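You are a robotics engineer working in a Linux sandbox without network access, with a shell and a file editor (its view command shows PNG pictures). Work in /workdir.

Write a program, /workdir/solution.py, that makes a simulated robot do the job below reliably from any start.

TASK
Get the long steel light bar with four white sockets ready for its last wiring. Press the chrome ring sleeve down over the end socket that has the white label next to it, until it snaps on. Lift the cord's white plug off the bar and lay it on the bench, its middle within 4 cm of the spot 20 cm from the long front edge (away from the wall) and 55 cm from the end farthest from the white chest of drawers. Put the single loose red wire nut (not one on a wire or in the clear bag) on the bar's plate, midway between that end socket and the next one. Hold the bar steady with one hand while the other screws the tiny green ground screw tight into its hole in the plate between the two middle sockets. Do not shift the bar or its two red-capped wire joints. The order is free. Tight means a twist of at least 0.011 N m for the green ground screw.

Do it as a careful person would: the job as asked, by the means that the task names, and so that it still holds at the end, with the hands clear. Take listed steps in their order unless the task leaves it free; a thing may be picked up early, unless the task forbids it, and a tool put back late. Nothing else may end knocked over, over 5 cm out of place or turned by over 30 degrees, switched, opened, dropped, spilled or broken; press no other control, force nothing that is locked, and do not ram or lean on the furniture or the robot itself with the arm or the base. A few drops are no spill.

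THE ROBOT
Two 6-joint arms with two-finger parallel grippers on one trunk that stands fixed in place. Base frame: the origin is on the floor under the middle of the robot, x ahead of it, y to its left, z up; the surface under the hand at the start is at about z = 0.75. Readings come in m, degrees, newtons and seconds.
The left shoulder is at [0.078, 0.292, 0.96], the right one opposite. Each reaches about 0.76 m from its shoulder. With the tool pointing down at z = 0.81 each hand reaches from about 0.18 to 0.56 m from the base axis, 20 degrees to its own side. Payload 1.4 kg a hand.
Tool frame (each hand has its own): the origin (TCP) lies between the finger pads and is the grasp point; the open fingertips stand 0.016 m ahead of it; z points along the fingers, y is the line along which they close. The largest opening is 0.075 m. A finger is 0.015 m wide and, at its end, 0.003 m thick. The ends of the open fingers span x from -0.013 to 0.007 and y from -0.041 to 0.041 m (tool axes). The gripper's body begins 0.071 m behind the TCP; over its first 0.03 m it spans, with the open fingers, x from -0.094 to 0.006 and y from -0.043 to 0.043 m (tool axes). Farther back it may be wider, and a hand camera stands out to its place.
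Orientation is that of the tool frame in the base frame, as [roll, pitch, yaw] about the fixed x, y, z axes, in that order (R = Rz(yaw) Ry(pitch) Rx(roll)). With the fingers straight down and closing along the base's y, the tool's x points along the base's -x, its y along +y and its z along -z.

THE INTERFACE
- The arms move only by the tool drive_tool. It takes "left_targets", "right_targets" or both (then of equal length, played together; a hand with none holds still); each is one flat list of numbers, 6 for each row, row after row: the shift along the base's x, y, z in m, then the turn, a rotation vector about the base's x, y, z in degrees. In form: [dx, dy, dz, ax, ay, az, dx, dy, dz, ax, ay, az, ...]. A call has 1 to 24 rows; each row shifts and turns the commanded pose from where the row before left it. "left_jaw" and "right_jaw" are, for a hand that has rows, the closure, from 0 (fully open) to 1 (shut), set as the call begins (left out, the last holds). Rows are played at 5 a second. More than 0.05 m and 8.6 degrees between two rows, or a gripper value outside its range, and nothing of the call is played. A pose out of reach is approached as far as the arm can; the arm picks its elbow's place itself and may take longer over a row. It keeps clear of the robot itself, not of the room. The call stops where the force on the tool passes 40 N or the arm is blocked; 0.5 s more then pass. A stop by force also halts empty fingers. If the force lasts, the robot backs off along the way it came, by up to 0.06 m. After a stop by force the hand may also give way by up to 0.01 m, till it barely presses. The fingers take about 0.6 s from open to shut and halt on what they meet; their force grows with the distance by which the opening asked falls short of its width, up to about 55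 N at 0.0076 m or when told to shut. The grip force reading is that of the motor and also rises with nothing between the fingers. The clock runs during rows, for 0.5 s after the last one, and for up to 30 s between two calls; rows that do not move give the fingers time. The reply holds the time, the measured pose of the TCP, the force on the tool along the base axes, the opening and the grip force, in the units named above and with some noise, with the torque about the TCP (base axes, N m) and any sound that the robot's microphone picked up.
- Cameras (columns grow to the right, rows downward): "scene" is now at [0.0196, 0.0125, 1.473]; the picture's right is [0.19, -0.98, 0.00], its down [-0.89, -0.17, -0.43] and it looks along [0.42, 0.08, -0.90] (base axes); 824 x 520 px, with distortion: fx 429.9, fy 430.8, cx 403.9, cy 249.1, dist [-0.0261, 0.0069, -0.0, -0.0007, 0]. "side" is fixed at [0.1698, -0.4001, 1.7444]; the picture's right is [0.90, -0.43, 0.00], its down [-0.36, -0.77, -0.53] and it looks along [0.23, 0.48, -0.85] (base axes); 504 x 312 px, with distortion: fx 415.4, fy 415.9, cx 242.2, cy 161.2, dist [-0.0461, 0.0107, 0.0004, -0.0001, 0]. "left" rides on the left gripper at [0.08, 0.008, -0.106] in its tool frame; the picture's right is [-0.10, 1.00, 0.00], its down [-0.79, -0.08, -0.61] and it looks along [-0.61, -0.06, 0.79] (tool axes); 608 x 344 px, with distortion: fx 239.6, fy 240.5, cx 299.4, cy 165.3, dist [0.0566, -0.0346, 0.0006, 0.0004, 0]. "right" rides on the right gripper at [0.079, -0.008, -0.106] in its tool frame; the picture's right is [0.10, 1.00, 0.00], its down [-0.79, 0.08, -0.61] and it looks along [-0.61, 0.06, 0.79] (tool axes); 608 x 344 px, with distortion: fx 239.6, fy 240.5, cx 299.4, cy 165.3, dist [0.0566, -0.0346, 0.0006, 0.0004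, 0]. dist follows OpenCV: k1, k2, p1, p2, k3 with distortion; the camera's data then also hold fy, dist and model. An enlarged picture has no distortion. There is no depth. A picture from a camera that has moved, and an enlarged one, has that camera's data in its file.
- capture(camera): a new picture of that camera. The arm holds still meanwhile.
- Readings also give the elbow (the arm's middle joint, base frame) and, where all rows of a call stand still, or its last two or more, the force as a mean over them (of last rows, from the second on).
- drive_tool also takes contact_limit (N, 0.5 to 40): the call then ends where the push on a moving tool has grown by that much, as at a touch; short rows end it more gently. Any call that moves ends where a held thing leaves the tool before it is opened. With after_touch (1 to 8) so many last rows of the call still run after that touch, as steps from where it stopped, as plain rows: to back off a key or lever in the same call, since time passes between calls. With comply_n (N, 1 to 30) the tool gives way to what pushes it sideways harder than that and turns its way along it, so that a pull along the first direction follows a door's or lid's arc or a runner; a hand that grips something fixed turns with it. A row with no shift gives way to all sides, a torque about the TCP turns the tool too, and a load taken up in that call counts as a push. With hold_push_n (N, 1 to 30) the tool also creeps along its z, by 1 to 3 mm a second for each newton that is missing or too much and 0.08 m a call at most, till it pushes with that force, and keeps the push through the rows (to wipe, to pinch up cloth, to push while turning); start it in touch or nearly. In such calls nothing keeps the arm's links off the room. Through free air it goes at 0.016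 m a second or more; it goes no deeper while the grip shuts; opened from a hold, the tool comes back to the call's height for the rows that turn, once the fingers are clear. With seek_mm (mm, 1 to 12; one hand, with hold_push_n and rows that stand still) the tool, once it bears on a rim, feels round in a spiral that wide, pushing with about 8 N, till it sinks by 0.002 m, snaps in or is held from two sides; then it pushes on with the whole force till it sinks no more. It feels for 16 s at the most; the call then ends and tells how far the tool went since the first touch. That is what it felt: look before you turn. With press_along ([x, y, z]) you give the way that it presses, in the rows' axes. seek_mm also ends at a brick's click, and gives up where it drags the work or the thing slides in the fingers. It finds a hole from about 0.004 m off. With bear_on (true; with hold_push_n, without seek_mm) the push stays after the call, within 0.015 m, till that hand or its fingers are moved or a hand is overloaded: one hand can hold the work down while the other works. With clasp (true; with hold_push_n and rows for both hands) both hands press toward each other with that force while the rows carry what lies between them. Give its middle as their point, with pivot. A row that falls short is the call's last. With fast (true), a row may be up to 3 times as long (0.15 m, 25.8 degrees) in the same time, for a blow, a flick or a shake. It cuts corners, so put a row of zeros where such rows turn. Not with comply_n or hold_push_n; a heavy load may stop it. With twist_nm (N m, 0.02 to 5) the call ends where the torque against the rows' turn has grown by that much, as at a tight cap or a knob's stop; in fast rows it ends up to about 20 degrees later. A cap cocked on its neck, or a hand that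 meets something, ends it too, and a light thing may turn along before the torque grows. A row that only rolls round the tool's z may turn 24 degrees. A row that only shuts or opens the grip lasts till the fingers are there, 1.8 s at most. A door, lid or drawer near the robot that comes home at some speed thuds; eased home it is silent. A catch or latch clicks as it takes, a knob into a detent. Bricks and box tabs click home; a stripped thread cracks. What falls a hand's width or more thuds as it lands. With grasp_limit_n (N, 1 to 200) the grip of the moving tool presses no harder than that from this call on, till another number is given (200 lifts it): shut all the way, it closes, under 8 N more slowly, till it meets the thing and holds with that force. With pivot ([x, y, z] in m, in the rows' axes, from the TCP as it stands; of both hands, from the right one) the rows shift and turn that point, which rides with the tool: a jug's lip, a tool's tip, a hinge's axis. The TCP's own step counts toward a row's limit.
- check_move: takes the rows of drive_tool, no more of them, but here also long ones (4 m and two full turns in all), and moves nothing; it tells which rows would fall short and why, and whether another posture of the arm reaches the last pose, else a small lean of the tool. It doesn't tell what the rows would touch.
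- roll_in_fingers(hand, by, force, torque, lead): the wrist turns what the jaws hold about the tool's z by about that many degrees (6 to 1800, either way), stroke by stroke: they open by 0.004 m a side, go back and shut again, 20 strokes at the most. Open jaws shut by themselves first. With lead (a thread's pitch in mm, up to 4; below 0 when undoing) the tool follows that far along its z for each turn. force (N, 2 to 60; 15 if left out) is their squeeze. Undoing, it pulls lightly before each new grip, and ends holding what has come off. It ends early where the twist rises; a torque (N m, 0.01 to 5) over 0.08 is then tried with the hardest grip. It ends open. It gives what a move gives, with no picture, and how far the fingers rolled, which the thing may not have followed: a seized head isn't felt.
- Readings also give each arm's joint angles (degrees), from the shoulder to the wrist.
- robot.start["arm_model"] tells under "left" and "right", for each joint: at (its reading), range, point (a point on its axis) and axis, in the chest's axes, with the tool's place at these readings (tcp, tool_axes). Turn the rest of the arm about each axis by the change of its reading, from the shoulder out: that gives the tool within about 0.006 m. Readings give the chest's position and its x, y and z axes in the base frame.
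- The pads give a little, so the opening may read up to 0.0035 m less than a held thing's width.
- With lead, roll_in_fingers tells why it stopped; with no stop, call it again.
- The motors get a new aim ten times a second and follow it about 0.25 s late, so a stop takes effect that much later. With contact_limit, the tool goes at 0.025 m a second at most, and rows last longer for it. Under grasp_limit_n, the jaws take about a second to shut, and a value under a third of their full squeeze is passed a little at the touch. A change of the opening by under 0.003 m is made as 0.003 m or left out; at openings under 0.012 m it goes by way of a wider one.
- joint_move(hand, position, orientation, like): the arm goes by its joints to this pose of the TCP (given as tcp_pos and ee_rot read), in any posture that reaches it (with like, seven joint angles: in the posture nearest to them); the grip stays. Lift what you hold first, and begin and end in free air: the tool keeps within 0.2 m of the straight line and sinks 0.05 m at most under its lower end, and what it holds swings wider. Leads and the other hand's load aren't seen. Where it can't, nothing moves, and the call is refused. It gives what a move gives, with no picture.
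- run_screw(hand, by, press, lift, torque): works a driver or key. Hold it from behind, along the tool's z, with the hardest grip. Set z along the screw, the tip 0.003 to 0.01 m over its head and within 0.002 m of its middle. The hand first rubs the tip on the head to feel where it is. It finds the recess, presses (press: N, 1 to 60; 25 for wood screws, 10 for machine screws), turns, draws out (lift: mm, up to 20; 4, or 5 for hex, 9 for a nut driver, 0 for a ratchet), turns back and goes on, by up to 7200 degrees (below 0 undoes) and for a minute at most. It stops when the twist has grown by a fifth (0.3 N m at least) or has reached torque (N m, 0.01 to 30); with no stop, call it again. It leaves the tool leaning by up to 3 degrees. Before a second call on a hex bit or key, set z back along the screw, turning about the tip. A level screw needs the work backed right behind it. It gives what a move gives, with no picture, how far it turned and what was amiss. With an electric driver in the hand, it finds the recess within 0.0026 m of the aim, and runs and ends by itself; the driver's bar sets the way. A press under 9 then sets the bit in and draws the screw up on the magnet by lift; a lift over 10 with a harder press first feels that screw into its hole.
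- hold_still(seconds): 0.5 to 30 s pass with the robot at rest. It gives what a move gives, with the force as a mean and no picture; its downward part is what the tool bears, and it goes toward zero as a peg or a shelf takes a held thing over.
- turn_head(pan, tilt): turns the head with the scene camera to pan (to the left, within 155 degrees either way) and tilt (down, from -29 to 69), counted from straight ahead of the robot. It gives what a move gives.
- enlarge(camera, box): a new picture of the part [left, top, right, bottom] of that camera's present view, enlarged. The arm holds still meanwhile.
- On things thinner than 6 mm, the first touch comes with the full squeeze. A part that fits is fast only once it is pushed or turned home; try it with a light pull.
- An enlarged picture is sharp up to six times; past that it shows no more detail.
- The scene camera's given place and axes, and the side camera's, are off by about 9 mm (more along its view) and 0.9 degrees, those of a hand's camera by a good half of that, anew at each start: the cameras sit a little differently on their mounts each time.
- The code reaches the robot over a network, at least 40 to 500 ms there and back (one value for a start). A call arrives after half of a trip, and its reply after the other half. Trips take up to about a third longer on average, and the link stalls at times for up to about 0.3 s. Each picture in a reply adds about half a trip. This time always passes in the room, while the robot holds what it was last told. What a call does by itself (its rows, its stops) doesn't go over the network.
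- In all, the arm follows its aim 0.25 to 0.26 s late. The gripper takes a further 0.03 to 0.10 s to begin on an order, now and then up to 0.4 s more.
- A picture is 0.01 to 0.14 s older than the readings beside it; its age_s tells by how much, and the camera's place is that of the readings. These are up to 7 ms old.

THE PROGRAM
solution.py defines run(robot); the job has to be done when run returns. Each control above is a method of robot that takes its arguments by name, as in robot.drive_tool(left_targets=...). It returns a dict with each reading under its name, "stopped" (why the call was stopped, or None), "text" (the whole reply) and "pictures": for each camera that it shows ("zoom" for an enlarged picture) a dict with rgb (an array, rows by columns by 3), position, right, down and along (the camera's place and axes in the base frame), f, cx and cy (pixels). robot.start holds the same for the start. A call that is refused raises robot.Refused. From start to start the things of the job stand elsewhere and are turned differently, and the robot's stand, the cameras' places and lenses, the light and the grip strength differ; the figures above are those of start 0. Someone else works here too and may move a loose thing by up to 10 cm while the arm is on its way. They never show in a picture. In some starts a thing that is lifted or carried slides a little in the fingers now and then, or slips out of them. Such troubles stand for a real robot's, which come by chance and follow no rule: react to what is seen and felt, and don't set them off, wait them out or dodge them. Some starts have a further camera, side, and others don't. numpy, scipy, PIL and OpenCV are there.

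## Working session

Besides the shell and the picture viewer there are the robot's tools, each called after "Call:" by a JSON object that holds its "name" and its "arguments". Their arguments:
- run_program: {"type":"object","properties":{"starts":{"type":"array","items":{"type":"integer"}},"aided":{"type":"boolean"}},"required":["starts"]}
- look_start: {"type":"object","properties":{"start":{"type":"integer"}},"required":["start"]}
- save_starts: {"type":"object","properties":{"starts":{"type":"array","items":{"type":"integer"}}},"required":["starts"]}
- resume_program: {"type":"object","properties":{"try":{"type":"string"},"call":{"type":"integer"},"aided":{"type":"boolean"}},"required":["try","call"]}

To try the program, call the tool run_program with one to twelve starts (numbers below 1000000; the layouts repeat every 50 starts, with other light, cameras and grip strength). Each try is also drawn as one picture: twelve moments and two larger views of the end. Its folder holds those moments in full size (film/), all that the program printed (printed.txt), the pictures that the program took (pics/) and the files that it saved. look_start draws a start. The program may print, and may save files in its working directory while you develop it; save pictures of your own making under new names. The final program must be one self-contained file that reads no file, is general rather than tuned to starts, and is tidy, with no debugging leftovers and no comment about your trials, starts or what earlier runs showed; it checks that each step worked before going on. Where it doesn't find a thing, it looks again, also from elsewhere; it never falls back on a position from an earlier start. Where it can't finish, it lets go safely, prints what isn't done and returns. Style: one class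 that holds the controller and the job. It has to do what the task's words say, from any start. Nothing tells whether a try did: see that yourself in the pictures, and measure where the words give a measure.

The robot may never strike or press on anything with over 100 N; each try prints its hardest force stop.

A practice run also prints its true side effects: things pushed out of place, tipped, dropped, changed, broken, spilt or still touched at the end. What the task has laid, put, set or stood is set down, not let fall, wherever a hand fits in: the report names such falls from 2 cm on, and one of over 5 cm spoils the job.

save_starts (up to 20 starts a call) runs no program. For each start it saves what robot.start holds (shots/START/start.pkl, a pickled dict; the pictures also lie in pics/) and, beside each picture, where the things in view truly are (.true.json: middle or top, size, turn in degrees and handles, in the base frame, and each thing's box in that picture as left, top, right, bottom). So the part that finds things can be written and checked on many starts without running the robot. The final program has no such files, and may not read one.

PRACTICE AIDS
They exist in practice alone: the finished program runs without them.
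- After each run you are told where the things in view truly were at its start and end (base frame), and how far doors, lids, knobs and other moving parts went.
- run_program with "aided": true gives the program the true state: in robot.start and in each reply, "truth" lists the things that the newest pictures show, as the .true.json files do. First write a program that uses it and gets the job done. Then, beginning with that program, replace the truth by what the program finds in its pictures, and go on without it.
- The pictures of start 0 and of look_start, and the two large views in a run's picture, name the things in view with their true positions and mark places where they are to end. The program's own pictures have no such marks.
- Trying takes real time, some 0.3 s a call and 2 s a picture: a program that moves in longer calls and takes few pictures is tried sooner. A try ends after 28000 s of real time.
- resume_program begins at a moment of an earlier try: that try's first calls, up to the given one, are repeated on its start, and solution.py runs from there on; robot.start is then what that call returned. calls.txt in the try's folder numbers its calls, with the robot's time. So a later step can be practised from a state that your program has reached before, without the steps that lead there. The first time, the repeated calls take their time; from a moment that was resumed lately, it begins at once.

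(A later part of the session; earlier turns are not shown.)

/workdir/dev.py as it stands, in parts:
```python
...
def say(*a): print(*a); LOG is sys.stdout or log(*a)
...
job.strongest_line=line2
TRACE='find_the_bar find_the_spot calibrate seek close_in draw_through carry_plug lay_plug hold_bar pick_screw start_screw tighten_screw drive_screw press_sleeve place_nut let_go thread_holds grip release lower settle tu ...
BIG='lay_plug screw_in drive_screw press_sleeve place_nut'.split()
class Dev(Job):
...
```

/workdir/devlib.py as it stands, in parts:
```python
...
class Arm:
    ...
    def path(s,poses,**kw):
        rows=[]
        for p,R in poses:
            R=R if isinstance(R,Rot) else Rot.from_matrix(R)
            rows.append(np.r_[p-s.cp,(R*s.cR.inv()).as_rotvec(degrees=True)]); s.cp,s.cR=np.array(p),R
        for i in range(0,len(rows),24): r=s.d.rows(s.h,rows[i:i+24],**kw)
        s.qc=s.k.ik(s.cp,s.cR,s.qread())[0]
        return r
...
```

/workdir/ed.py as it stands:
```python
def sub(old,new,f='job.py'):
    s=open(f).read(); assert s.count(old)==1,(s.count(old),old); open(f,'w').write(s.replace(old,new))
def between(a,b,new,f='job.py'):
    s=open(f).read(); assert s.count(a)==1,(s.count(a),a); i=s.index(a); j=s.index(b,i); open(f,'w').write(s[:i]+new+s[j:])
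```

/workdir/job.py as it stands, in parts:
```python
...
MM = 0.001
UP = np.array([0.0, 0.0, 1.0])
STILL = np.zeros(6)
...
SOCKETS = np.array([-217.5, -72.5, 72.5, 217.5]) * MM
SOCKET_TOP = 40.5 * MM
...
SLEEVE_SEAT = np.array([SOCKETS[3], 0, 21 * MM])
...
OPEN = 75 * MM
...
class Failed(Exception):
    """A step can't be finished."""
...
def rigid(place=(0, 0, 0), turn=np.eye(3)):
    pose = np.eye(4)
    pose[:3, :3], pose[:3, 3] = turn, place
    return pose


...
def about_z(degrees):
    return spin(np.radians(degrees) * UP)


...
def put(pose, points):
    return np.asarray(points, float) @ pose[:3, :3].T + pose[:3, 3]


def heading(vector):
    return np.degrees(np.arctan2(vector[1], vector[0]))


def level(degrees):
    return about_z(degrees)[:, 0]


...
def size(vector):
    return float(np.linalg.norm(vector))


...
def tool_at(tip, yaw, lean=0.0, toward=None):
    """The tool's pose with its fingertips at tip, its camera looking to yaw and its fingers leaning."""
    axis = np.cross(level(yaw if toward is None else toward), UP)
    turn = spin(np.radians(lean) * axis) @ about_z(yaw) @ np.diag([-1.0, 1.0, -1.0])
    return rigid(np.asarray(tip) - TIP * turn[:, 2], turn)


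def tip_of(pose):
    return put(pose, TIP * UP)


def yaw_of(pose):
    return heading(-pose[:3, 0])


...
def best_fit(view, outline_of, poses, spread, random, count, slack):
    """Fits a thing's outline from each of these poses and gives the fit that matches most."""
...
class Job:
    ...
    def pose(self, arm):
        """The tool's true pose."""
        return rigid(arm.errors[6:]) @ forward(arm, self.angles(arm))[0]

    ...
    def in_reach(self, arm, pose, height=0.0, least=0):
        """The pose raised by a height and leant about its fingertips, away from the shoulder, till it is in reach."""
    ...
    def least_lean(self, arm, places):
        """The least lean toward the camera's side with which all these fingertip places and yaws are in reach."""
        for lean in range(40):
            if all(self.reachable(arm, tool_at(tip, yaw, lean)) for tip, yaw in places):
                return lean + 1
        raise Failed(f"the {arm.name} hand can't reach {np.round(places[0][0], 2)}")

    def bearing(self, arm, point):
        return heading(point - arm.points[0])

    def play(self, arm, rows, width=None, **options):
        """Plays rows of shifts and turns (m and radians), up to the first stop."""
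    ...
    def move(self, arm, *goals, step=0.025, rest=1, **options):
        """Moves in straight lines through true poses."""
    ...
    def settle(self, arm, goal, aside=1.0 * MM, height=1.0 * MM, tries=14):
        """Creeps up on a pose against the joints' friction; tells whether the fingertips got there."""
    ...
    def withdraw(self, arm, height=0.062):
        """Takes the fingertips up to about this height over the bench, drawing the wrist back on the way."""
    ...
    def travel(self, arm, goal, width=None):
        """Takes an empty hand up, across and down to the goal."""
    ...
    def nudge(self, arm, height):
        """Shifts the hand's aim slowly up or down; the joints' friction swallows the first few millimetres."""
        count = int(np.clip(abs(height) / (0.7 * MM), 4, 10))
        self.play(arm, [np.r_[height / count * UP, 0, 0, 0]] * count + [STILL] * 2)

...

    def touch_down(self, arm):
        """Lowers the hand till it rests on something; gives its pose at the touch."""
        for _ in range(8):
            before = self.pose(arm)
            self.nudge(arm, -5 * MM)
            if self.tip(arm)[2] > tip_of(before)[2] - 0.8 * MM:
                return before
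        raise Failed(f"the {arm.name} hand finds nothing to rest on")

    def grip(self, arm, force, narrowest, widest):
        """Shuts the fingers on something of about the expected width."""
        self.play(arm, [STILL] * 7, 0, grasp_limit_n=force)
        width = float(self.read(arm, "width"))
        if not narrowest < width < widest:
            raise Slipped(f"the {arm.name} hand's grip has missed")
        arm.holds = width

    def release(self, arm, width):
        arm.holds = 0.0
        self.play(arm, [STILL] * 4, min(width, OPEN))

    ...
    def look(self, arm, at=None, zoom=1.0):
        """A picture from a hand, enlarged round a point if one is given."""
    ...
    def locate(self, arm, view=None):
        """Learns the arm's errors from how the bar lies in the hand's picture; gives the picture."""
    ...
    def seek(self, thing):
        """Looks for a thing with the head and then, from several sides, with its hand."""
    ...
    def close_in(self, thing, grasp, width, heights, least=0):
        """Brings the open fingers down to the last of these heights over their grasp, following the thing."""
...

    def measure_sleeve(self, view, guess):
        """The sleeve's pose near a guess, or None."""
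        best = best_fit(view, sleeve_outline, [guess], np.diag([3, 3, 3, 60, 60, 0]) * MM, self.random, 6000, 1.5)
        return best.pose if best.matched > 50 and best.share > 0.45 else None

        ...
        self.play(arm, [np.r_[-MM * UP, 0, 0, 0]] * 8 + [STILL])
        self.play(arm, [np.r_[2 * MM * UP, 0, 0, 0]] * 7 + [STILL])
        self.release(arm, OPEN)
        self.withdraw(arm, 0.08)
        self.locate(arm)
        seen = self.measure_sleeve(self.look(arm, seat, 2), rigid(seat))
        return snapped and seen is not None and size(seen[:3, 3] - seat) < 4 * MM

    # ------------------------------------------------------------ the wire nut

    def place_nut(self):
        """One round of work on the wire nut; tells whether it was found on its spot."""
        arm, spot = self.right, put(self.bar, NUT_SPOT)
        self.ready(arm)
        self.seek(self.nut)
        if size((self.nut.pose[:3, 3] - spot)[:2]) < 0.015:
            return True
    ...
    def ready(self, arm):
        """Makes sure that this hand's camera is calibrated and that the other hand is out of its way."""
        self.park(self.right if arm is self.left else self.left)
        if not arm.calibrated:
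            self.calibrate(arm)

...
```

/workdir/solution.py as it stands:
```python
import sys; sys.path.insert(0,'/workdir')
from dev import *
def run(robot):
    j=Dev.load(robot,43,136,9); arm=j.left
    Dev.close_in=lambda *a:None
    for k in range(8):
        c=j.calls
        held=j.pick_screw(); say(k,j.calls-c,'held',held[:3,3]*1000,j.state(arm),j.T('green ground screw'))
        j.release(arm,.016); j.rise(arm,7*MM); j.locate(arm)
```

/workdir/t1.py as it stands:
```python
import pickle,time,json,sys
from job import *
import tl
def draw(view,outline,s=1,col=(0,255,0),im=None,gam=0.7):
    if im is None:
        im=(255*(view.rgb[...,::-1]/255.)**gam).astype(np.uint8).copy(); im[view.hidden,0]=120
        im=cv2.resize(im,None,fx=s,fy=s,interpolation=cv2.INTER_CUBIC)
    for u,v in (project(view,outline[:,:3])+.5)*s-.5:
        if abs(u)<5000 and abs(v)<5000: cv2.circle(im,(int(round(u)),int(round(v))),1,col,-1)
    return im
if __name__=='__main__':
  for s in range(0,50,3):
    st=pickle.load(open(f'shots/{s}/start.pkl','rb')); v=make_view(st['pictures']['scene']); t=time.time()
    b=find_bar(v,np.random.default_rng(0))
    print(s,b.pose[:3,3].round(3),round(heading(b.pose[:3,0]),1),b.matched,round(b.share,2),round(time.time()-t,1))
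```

```bash
cd /workdir; grep -n "thread_holds" -A9 runs/043_start{7,12,13,25}/log.txt | grep -v "fit#" | cut -c1-170 | head -90; grep -n "press_sleeve" -A60 runs/043_start12/log.txt | cut -c1-170 | head -70
```

```text
runs/043_start7/log.txt:155:> thread_holds @336 
runs/043_start7/log.txt-156-< nudge @336-337 None L tip [-22.7 -17.4  20.5] yaw 59 lean 25 w 6.5 Fz -1.9 
runs/043_start7/log.txt-157-< nudge @337-338 None L tip [-23.3 -19.   23.7] yaw 59 lean 25 w 6.5 Fz -2.8 
runs/043_start7/log.txt:158:< thread_holds @336-338 False L tip [-23.3 -19.   23.7] yaw 59 lean 25 w 6.5 Fz -2.8 ([-27, -19, 20], -84.0, 5)
runs/043_start7/log.txt-159-< rise @338-340 None L tip [-23.2 -18.7  31. ] yaw 59 lean 24 w 6.5 Fz -2.2 
runs/043_start7/log.txt-160-< turn_screw @340-341 None L tip [-25.2 -14.7  45.4] yaw 120 lean 25 w 6.5 Fz -0.3 ([-26, -13, 43], -23.0, 5)
runs/043_start7/log.txt-162-< measure_screw @341-342  L tip [-25.2 -14.7  45.4] yaw 120 lean 25 w 6.5 Fz -0.3 in tool [ 2.2  0.2 13.8] pitch -29 roll 0 truth ([-26, -13, 
runs/043_start7/log.txt-163-< screw_in_hand @341-342  L tip [-25.2 -14.7  45.4] yaw 120 lean 25 w 6.5 Fz -0.3  held [ 2.2  0.2 13.8] pitch -26
runs/043_start7/log.txt-164-< settle @342-345 True L tip [-23.9 -10.6  16.9] yaw 120 lean 25 w 6.5 Fz 1.0 miss [-0.5 -0.9  1.4]
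runs/043_start7/log.txt-165-> set_on_hole @345 
runs/043_start7/log.txt-166-  locate#55 left  194 0.56 tw [0.6 1.1 0.2] [ 0.  -0.1  0.1] tip [-22.9 -11.3  16.7] 1.8
runs/043_start7/log.txt-167-< lower @346-354  L tip [-23.7 -11.1  11.5] yaw 120 lean 25 w 6.5 Fz 1.6 miss [ 0.5 -0.3  0.2]
--
runs/043_start7/log.txt:204:> thread_holds @495 
runs/043_start7/log.txt-205-< nudge @495-496 None L tip [-22.6 -14.4  16.3] yaw 59 lean 25 w 6.5 Fz -1.8 
runs/043_start7/log.txt-206-< nudge @496-497 None L tip [-23.1 -15.5  20.8] yaw 59 lean 25 w 6.5 Fz -2.6 
runs/043_start7/log.txt:207:< thread_holds @495-497 False L tip [-23.1 -15.5  20.8] yaw 59 lean 25 w 6.5 Fz -2.6 ([-25, -16, 18], -84.0, 2)
runs/043_start7/log.txt-208-< rise @497-499 None L tip [-23.  -16.2  27.1] yaw 59 lean 24 w 6.5 Fz -1.4 
runs/043_start7/log.txt-209-< turn_screw @499-500 None L tip [-23.8 -12.2  42.5] yaw 120 lean 25 w 6.5 Fz 0.4 ([-25, -11, 40], -23.0, 1)
runs/043_start7/log.txt-211-< measure_screw @500-501  L tip [-23.8 -12.2  42.5] yaw 120 lean 25 w 6.5 Fz 0.4 in tool [ 1.9  0.1 13.9] pitch -25 roll 1 truth ([-25, -11, 4
runs/043_start7/log.txt-212-< screw_in_hand @500-501  L tip [-23.8 -12.2  42.5] yaw 120 lean 25 w 6.5 Fz 0.4  held [ 1.9  0.1 13.9] pitch -26
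runs/043_start7/log.txt-213-< settle @501-505 True L tip [-23.6  -9.3  15.3] yaw 120 lean 25 w 6.5 Fz 0.6 miss [ 1.  -1.  -0.1]
runs/043_start7/log.txt-214-> set_on_hole @505 
runs/043_start7/log.txt-215-  locate#71 left  181 0.52 tw [0.7 1.4 0.3] [-0.   0.   0.1] tip [-22.3 -10.2  15. ] 1.5
runs/043_start7/log.txt-216-< lower @506-510  L tip [-24.1 -12.   11.4] yaw 120 lean 25 w 6.5 Fz 1.7 miss [-0.8 -0.3  0.3]
--
runs/043_start7/log.txt:223:> thread_holds @519 
runs/043_start7/log.txt-224-< nudge @519-520 None L tip [-21.4 -11.7   7.9] yaw 58 lean 25 w 6.5 Fz 1.6 
runs/043_start7/log.txt-225-< nudge @520-521 None L tip [-21.6 -11.5   8.1] yaw 58 lean 25 w 6.5 Fz 0.8 
runs/043_start7/log.txt-226-< nudge @521-522 None L tip [-21.6 -11.5   8.2] yaw 58 lean 25 w 6.5 Fz -1.6 
runs/043_start7/log.txt-227-< nudge @522-523 None L tip [-21.6 -11.5   8.3] yaw 58 lean 25 w 6.5 Fz -1.9 
runs/043_start7/log.txt-228-< nudge @523-524 None L tip [-21.6 -11.5   8.4] yaw 58 lean 25 w 6.5 Fz -3.1 
runs/043_start7/log.txt-229-< nudge @524-525 None L tip [-21.7 -11.8   8.5] yaw 58 lean 25 w 6.5 Fz -4.8 
runs/043_start7/log.txt-230-< nudge @525-526 None L tip [-21.8 -12.    8.1] yaw 58 lean 25 w 6.5 Fz -0.4 
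runs/043_start7/log.txt:231:< thread_holds @519-526 True L tip [-21.8 -12.    8.1] yaw 58 lean 25 w 6.5 Fz -0.4 ([-26, -11, 5], -84.0, 0)
runs/043_start7/log.txt-232-< start_screw @99-526 None L tip [-21.8 -12.    8.1] yaw 58 lean 25 w 6.5 Fz -0.4 
runs/043_start7/log.txt-233-> tighten_screw @526 
runs/043_start7/log.txt-234-< nudge @526-527 None L tip [-22.  -11.9   8.3] yaw 58 lean 25 w 6.5 Fz -1.0 
runs/043_start7/log.txt-235-< release @527-528 None L tip [-21.  -13.1   8.1] yaw 58 lean 25 w 16.5 Fz 0.0 
runs/043_start7/log.txt-236-< nudge @528-529 None L tip [-24.3 -15.8  12.3] yaw 58 lean 24 w 16.5 Fz -3.0 
runs/043_start7/log.txt-237-< turn_screw @529-530 None L tip [-28.4 -11.7  25.8] yaw 120 lean 25 w 16.5 Fz 1.0 ([-26, -11, 5], -84.0, 0)
runs/043_start7/log.txt-239-< measure_screw @530-531  L tip [-28.4 -11.7  25.8] yaw 120 lean 25 w 16.5 Fz 1.0 in tool [13.5 -3.3 28. ] pitch -25 roll -0 truth ([-26, -11,
runs/043_start7/log.txt-240-< lower @531-541  L tip [-24.4 -13.2  10.2] yaw 120 lean 25 w 16.5 Fz 1.8 miss [-0.4  0.4  0.6]
--
runs/043_start12/log.txt:152:> thread_holds @370 
runs/043_start12/log.txt-153-< nudge @370-371 None L tip [-20.7 -15.5  17.4] yaw 59 lean 26 w 6.4 Fz -1.9 
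runs/043_start12/log.txt-154-< nudge @371-372 None L tip [-21.5 -16.2  21.6] yaw 59 lean 25 w 6.4 Fz -2.0 
runs/043_start12/log.txt:155:< thread_holds @370-372 False L tip [-21.5 -16.2  21.6] yaw 59 lean 25 w 6.4 Fz -2.0 ([-23, -18, 20], -85.0, 2)
runs/043_start12/log.txt-156-< rise @372-374 None L tip [-22.2 -16.6  28.1] yaw 59 lean 25 w 6.4 Fz -2.1 
runs/043_start12/log.txt-157-< turn_screw @374-375 None L tip [-23.1 -12.4  42. ] yaw 120 lean 26 w 6.4 Fz 0.2 ([-22, -12, 39], -23.0, 3)
runs/043_start12/log.txt-159-< measure_screw @375-376  L tip [-23.1 -12.4  42. ] yaw 120 lean 26 w 6.4 Fz 0.2 in tool [ 3.  -0.  13.3] pitch -21 roll -0 truth ([-22, -12,
runs/043_start12/log.txt-160-< screw_in_hand @375-376  L tip [-23.1 -12.4  42. ] yaw 120 lean 26 w 6.4 Fz 0.2  held [ 3.  -0.  13.3] pitch -26
runs/043_start12/log.txt-161-< settle @376-379 True L tip [-25.  -10.   15.9] yaw 120 lean 25 w 6.4 Fz 0.9 miss [-0.7 -0.5  0.6]
runs/043_start12/log.txt-162-> set_on_hole @379 
runs/043_start12/log.txt-163-  locate#57 left  151 0.47 tw [ 1.6  1.5 -0.6] [ 0.2 -0.3  0.4] tip [-23.6 -11.8  16.5] 1.9
runs/043_start12/log.txt-164-< lower @380-393  L tip [-25.4  -9.8  11. ] yaw 120 lean 25 w 6.4 Fz 1.1 miss [0.5 0.5 0.2]
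--
runs/043_start12/log.txt:200:> thread_holds @553 
runs/043_start12/log.txt-201-< nudge @553-554 None L tip [-20.7 -15.7  15.9] yaw 59 lean 24 w 6.4 Fz -2.7 
runs/043_start12/log.txt-202-< nudge @554-555 None L tip [-20.6 -15.7  20.6] yaw 59 lean 25 w 6.4 Fz -2.0 
runs/043_start12/log.txt:203:< thread_holds @553-555 False L tip [-20.6 -15.7  20.6] yaw 59 lean 25 w 6.4 Fz -2.0 ([-25, -16, 19], -84.0, 3)
runs/043_start12/log.txt-204-< rise @555-557 None L tip [-21.3 -16.6  28.1] yaw 59 lean 24 w 6.4 Fz -2.4 
runs/043_start12/log.txt-205-< turn_screw @557-558 None L tip [-24.8 -11.6  41.6] yaw 120 lean 26 w 6.4 Fz 0.4 ([-26, -10, 39], -23.0, 4)
runs/043_start12/log.txt-207-< measure_screw @558-559  L tip [-24.8 -11.6  41.6] yaw 120 lean 26 w 6.4 Fz 0.4 in tool [ 3.2  0.  13. ] pitch -20 roll 1 truth ([-26, -10, 
runs/043_start12/log.txt-208-< screw_in_hand @558-559  L tip [-24.8 -11.6  41.6] yaw 120 lean 26 w 6.4 Fz 0.4  held [ 3.2  0.  13. ] pitch -26
runs/043_start12/log.txt-209-< settle @559-562 True L tip [-24.8  -9.6  15.5] yaw 120 lean 26 w 6.4 Fz 1.8 miss [-0.6 -0.8  0.4]
runs/043_start12/log.txt-210-> set_on_hole @562 
runs/043_start12/log.txt-211-  locate#73 left  134 0.43 tw [ 0.5  0.7 -0. ] [ 0.2 -0.1  0. ] tip [-24.1 -10.2  15.6] 1.2
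runs/043_start12/log.txt-212-< lower @563-571  L tip [-25.2  -9.5  10.9] yaw 120 lean 25 w 6.4 Fz 2.1 miss [ 0.  -0.2  0.2]
--
runs/043_start12/log.txt:248:> thread_holds @713 
runs/043_start12/log.txt-249-< nudge @713-714 None L tip [-21.2 -14.3  16.6] yaw 59 lean 25 w 6.4 Fz -2.0 
runs/043_start12/log.txt-250-< nudge @714-715 None L tip [-21.8 -14.2  20.4] yaw 59 lean 25 w 6.4 Fz -2.0 
runs/043_start12/log.txt:251:< thread_holds @713-715 False L tip [-21.8 -14.2  20.4] yaw 59 lean 25 w 6.4 Fz -2.0 ([-27, -10, 19], -84.0, 3)
runs/043_start12/log.txt-252-< rise @715-717 None L tip [-22.3 -14.6  27.9] yaw 59 lean 25 w 6.4 Fz -2.4 
runs/043_start12/log.txt-253-< turn_screw @717-718 None L tip [-25.6 -10.   40.7] yaw 120 lean 25 w 6.4 Fz 0.4 ([-27, -5, 39], -23.0, 3)
runs/043_start12/log.txt-255-< measure_screw @718-719  L tip [-25.6 -10.   40.7] yaw 120 lean 25 w 6.4 Fz 0.4 in tool [ 2.8  0.1 13. ] pitch -27 roll 2 truth ([-27, -5, 3
runs/043_start12/log.txt-256-< screw_in_hand @718-719  L tip [-25.6 -10.   40.7] yaw 120 lean 25 w 6.4 Fz 0.4  held [ 2.8  0.1 13. ] pitch -26
runs/043_start12/log.txt-257-< settle @719-723 True L tip [-25.2  -9.6  15.3] yaw 120 lean 26 w 6.4 Fz 1.8 miss [-0.4 -0.2  0.4]
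runs/043_start12/log.txt-258-> set_on_hole @723 
runs/043_start12/log.txt-259-  locate#89 left  137 0.44 tw [-0.6  0.1 -0.2] [ 0.2 -0.  -0. ] tip [-24.9  -9.   15.5] 1.4
runs/043_start12/log.txt-260-< lower @724-730  L tip [-25.5 -11.8   9.9] yaw 120 lean 25 w 6.4 Fz 1.0 miss [-1.1  0.9 -0.3]
--
runs/043_start12/log.txt:274:> thread_holds @772 
runs/043_start12/log.txt-275-< nudge @772-773 None L tip [-16.4  -7.1   6.5] yaw 58 lean 27 w 6.4 Fz 0.1 
runs/043_start12/log.txt-276-< nudge @773-774 None L tip [-17.   -8.1   6.4] yaw 58 lean 27 w 6.4 Fz -1.5 
runs/043_start12/log.txt-277-< nudge @774-775 None L tip [-19.6 -11.    6.5] yaw 58 lean 26 w 6.4 Fz -0.9 
runs/043_start12/log.txt-278-< nudge @775-776 None L tip [-21.5 -14.6   8.1] yaw 58 lean 25 w 6.4 Fz -1.2 
runs/043_start12/log.txt-279-< nudge @776-777 None L tip [-22.3 -15.2  12. ] yaw 58 lean 25 w 6.4 Fz -2.6 
runs/043_start12/log.txt:280:< thread_holds @772-777 False L tip [-22.3 -15.2  12. ] yaw 58 lean 25 w 6.4 Fz -2.6 ([-29, -11, 11], -85.0, 1)
518:> press_sleeve @1168 
519-> seek @1170 sleeve
520-  fit#134 bar 423 0.71 [-7.2  6.4  0. ] yaw 1 tilt 0
521-  fit#135 sleeve 168 0.84 [334.1  19.9  -1.1] yaw 84 tilt 0
522-< seek @1170-1174 None R tip [ 485.4 -257.3  204.2] yaw 54 lean 1 w 16.0 Fz 0.3 at [334.1  19.9  -1.1] truth [([324, 31, 11], -90.0, 0)]
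523-> close_in @1174 sleeve
524-  locate#136 right  99 0.59 tw [ 4.7  1.2 -0.4] [-0.2  0.6  0.5] tip [334.1  18.2  69.5] 0.8
525-  fit#137 sleeve 143 0.72 [334.2  18.6   1.3] yaw 84 tilt 0
526-< settle @1179-1180 True R tip [334.4  18.7  20.5] yaw 88 lean 9 w 75.0 Fz -0.2 miss [ 0.1 -0.3  0.2]
527-  locate#138 right  90 0.61 tw [ 0.  -0.6  1.4] [-0.3  0.3 -0.1] tip [333.8  18.9  19.1] 0.8
528-  fit#139 sleeve 103 0.52 [333.   19.5   0.7] yaw 84 tilt 1
529-< settle @1182-1189 True R tip [333.   19.8   7.8] yaw 89 lean 9 w 75.0 Fz 0.9 miss [0.3 0.1 0.1]
530-< close_in @1174-1189 None R tip [333.   19.8   7.8] yaw 89 lean 9 w 75.0 Fz 0.9 at [333.   19.5   0.7] truth [([324, 31, 11], -90.0, 0)]
531-< grip @1189-1190 None R tip [332.8  18.7   6.4] yaw 89 lean 9 w 48.8 Fz 0.5 
532-  locate#140 right  115 0.42 tw [-1.1  2.9  2.4] [-0.4 -0.1 -0.2] tip [275.4   6.8  28.8] 1.1
533-  fit#141 sleeve 100 0.65 [275.3   8.3  23.4] yaw 97 tilt 1
534-< settle @1193-1195 True R tip [272.8   7.4  51.2] yaw 102 lean 7 w 48.8 Fz -2.3 miss [-0.1 -0.9 -0.7]
535-< settle @1195-1199 True R tip [218.8  -2.   49.9] yaw 102 lean 7 w 48.8 Fz 0.8 miss [-0.3 -1.2 -1.9]
536-  locate#142 right  179 0.45 tw [-0.8  0.5 -0.3] [ 0.1  0.1 -0.2] tip [219.4  -1.2  50.2] 1.0
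537-  fit#143 sleeve 90 0.58 [219.    0.7  44.3] yaw 98 tilt 1
538-< settle @1201-1204 True R tip [218.   -2.8  51.5] yaw 103 lean 7 w 48.8 Fz -2.1 miss [-0.8 -0.3 -0.9]
539-  locate#144 right  169 0.42 tw [-0.4 -0.6  0.2] [-0.  -0.1 -0. ] tip [217.5  -2.3  51.3] 1.0
540-  !! call 1219 None | right joints allow a turn about the tool's z of: [120.0, -120.0] | heard: snap | stops so far: 1, the hardest at 40 N
541-< release @1221-1222 None R tip [218.4  -2.5  28.4] yaw 103 lean 7 w 74.8 Fz -3.3 
542-< rise @1222-1224 None R tip [217.9  -2.1  38.1] yaw 103 lean 7 w 74.8 Fz -1.7 
543-< withdraw @1222-1225 None R tip [218.5  -1.   80.2] yaw 102 lean 12 w 74.8 Fz 0.5 
544-  locate#145 right  229 0.51 tw [-1.  -1.6  0.2] [-0.1 -0.  -0.4] tip [216.9   0.1  80. ] 1.0
545-  fit#146 sleeve 136 0.68 [217.    1.4  19.6] yaw 84 tilt 0
546:< press_sleeve @1168-1227 True 80s
547-> place_nut @1227 
548-> seek @1227 wire nut
549-  fit#147 bar 429 0.72 [-6.7  5.9  0. ] yaw 1 tilt 0
550-  nuts#148 [([21.3, -90.9, 6.0], 0, 0.84), ([1.5, -82.5, 6.0], 0, 0.81), ([-116.2, 273.5, 6.0], 0, 0.7), ([211.9, -151.3, 12.0], 1, 0.63)]
551-< seek @1227-1230 None R tip [ 488.3 -259.2  202.9] yaw 54 lean 1 w 74.8 Fz 0.3 at [ 211.9 -151.3   12. ] truth [([207, -144, 12], 140.0, 0)]
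552-> close_in @1230 wire nut
553-  locate#149 right  132 0.46 tw [ 1.4  2.6 -3.6] [ 0.2 -0.2  0.1] tip [ 212.6 -150.6   67.7] 0.9
554-  nuts#150 [([212.9, -152.0, 12.0], 1, 0.83)]
555-< settle @1235-1238 True R tip [ 213.2 -151.9   31.1] yaw 108 lean 11 w 33.8 Fz 1.5 miss [ 0.1 -0.3  0.1]
556-  locate#151 right  136 0.53 tw [-0.9 -0.1  0.4] [ 0.1  0.5 -0.1] tip [ 213.2 -150.8   30.7] 0.9
557-  nuts#152 [([213.2, -152.0, 12.0], 1, 0.82)]
558-< settle @1240-1243 True R tip [ 212.9 -152.    10.4] yaw 108 lean 11 w 33.8 Fz 1.2 miss [-0.1  0.2  1.4]
559-< close_in @1230-1243 None R tip [ 212.9 -152.    10.4] yaw 108 lean 11 w 33.8 Fz 1.2 at [ 213.2 -152.    12. ] truth [([207, -144, 12], 140.0, 0)]
560-< grip @1243-1244 None R tip [ 213.2 -152.3   10. ] yaw 108 lean 11 w 10.4 Fz 2.9 
561-  locate#153 right  223 0.5 tw [-0.6  0.4  3.1] [ 0.1 -0.4  0.4] tip [146.7   0.   28.4] 1.2
562-< settle @1248-1252 True R tip [144.2  -3.9  17.2] yaw 110 lean 10 w 10.4 Fz 0.8 miss [-0.7  0.8 -0.3]
563-< lower @1252-1270  R tip [144.6  -2.4  13.1] yaw 110 lean 11 w 10.4 Fz 5.6 miss [0.9 0.6 2.1]
564-< release @1270-1271 None R tip [144.7  -2.1  16.1] yaw 110 lean 11 w 34.4 Fz 0.1 
565-< place_nut @1227-1271 False 65s
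566-> place_nut @1271 
567-> seek @1271 wire nut
568-< rise @1271-1277 None R tip [144.9  -2.3  22.4] yaw 110 lean 10 w 34.4 Fz 0.2 
569-< withdraw @1271-1279 None R tip [144.8  -2.7  61.3] yaw 110 lean 15 w 34.4 Fz -2.0 
570-  fit#154 bar 245 0.65 [-6.3  5.8  0. ] yaw 1 tilt 0
571-  nuts#155 [([21.3, -91.1, 6.0], 0, 0.88), ([1.2, -82.4, 6.0], 0, 0.86), ([144.2, 1.7, 12.0], 1, 0.79)]
572-< seek @1271-1282 None R tip [ 488.  -257.5  206.1] yaw 54 lean 1 w 34.4 Fz 0.2 at [144.2   1.7  12. ] truth [([137, 4, 14], 141.0, 0)]
573-< place_nut @1271-1282 True 12s
574-robot time 2216.5 calls 1282
```

```bash
cd /workdir; cp job.py job_v4.py; cat > e5.py <<'EOF'
from ed import *
between('''    def touch_down(self, arm):''','''    def grip(self''','''    def touch_down(self, arm):
        """Lowers the hand till it rests on something; gives its pose at the touch."""
        poses = [self.pose(arm)]
        for _ in range(10):
            self.nudge(arm, -5 * MM)
            poses.append(self.pose(arm))
            if len(poses) > 2 and tip_of(poses[-3])[2] - tip_of(poses[-1])[2] < 1.3 * MM:
                self.nudge(arm, 5 * MM)
                return poses[-3]
        raise Failed(f"the {arm.name} hand finds nothing to rest on")

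''')
between('''    def measure_sleeve(self, view, guess):''','''    # ------------------------------------------------------------ the wire nut''','''    def measure_sleeve(self, view, *guesses):
        """The sleeve's pose near one of these guesses, or None."""
        best = best_fit(view, sleeve_outline, guesses, np.diag([3, 3, 3, 60, 60, 0]) * MM, self.random, 6000, 1.5)
        return best.pose if best.matched > 50 and best.share > 0.45 else None

    def sleeve_on_socket(self):
        """Looks at the end socket from above; gives the pose of the sleeve if it sits round it, or None."""
        arm, seat = self.right, put(self.bar, SLEEVE_SEAT)
        above = self.in_reach(arm, tool_at(seat + 0.06 * UP, self.bearing(arm, seat), 10))
        if size(tip_of(above) - self.tip(arm)) > 0.02:
            self.travel(arm, above, OPEN)
        self.locate(arm)
        seen = self.measure_sleeve(self.look(arm, seat, 2), *(rigid(seat + height * UP) for height in (0, 0.008, 0.016)))
        return seen if seen is not None and size((seen[:3, 3] - seat)[:2]) < 9 * MM else None

    def sleeve_grasp(self, sleeve):
        """The right hand's pose round the sleeve, with a lean that also reaches over the socket."""
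        tip, above = sleeve[:3, 3] + 7 * MM * UP, put(self.bar, [SOCKETS[3], 0, SOCKET_TOP + 0.02])
        places = [(place, self.bearing(self.right, place)) for place in (tip, tip + 0.05 * UP, above)]
        return tool_at(tip, places[0][1], self.least_lean(self.right, places))

    def take_sleeve(self):
        """Shuts the fingers on the sleeve; gives its pose in the tool's frame."""
        self.grip(self.right, 35, 0.044, 0.053)
        return np.linalg.inv(self.pose(self.right)) @ self.sleeve.pose

    def fetch_sleeve(self):
        """Carries the sleeve from the bench to just over the socket; gives its pose in the tool's frame."""
        arm, top = self.right, put(self.bar, [SOCKETS[3], 0, SOCKET_TOP])
        self.seek(self.sleeve)
        self.close_in(self.sleeve, self.sleeve_grasp, OPEN, (0.06, 0.012, 0))
        held = self.take_sleeve()
        turn = about_z(self.bearing(arm, top) - yaw_of(self.pose(arm)))
        beside = top + 0.055 * level(heading(self.sleeve.pose[:3, 3] - top))

        def over(place, height):
            return self.in_reach(arm, rigid(place, turn) @ np.linalg.inv(held), height)

        self.move(arm, self.in_reach(arm, self.pose(arm), 0.025), over(beside, -0.005), step=0.008)
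        for place in (beside, top):
            self.locate(arm)
            guess = self.pose(arm) @ held
            seen = self.measure_sleeve(self.look(arm, guess[:3, 3], 2), guess)
            if seen is not None:
                held = np.linalg.inv(self.pose(arm)) @ seen
            self.settle(arm, over(place, 0.006), 4 * MM if place is beside else MM, 2 * MM)
            self.settle(arm, over(top, 0.006), 2 * MM, 3 * MM)
        self.locate(arm)
        return held

    def press_sleeve(self):
        """Presses the sleeve down over the socket by the label; tells whether it has snapped on."""
        arm, seat = self.right, put(self.bar, SLEEVE_SEAT)
        self.ready(arm)
        loose = None if self.sleeve.pose is None else self.sleeve_on_socket()
        if loose is None:
            held = self.fetch_sleeve()
        else:
            self.sleeve.pose = loose
            self.settle(arm, self.sleeve_grasp(loose), 1.5 * MM, 2 * MM)
            held = self.take_sleeve()
        snapped = False
        for _ in range(45):
            miss = put(self.pose(arm), held[:3, 3]) - seat
            steer = np.clip(-0.5 * miss[:2], -MM, MM) * (miss[2] > 6 * MM)
            reply = self.play(arm, [np.r_[steer, -2 * MM, 0, 0, 0] / 4] * 4 + [STILL])
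            snapped = "snap" in reply["text"]
            if snapped or reply["stopped"] or miss[2] < -6 * MM:
                break
        snapped |= "snap" in self.play(arm, [np.r_[-MM * UP, 0, 0, 0]] * 8 + [STILL])["text"]
        self.play(arm, [np.r_[2 * MM * UP, 0, 0, 0]] * 7 + [STILL])
        self.release(arm, OPEN)
        self.withdraw(arm, 0.08)
        seen = self.sleeve_on_socket()
        return snapped and seen is not None and size(seen[:3, 3] - seat) < 4 * MM

''')
EOF
python e5.py; sed -i 's/screw_in_hand touch_down screw_in/screw_in_hand touch_down screw_in fetch_sleeve sleeve_on_socket/' dev.py; python -c "import dev"
cat > whole.py <<'EOF'
import sys; sys.path.insert(0,'/workdir')
from dev import *
def run(robot):
    j=Dev(robot); j.run(); say('robot time',j.now['time_s'],'calls',j.calls)
EOF
cp whole.py solution.py; df -h /workdir | tail -1; du -sh runs heavy
```

```text
/dev/vda        252G  4.1G   78G   5% /
2.3G	runs
65M	heavy
```

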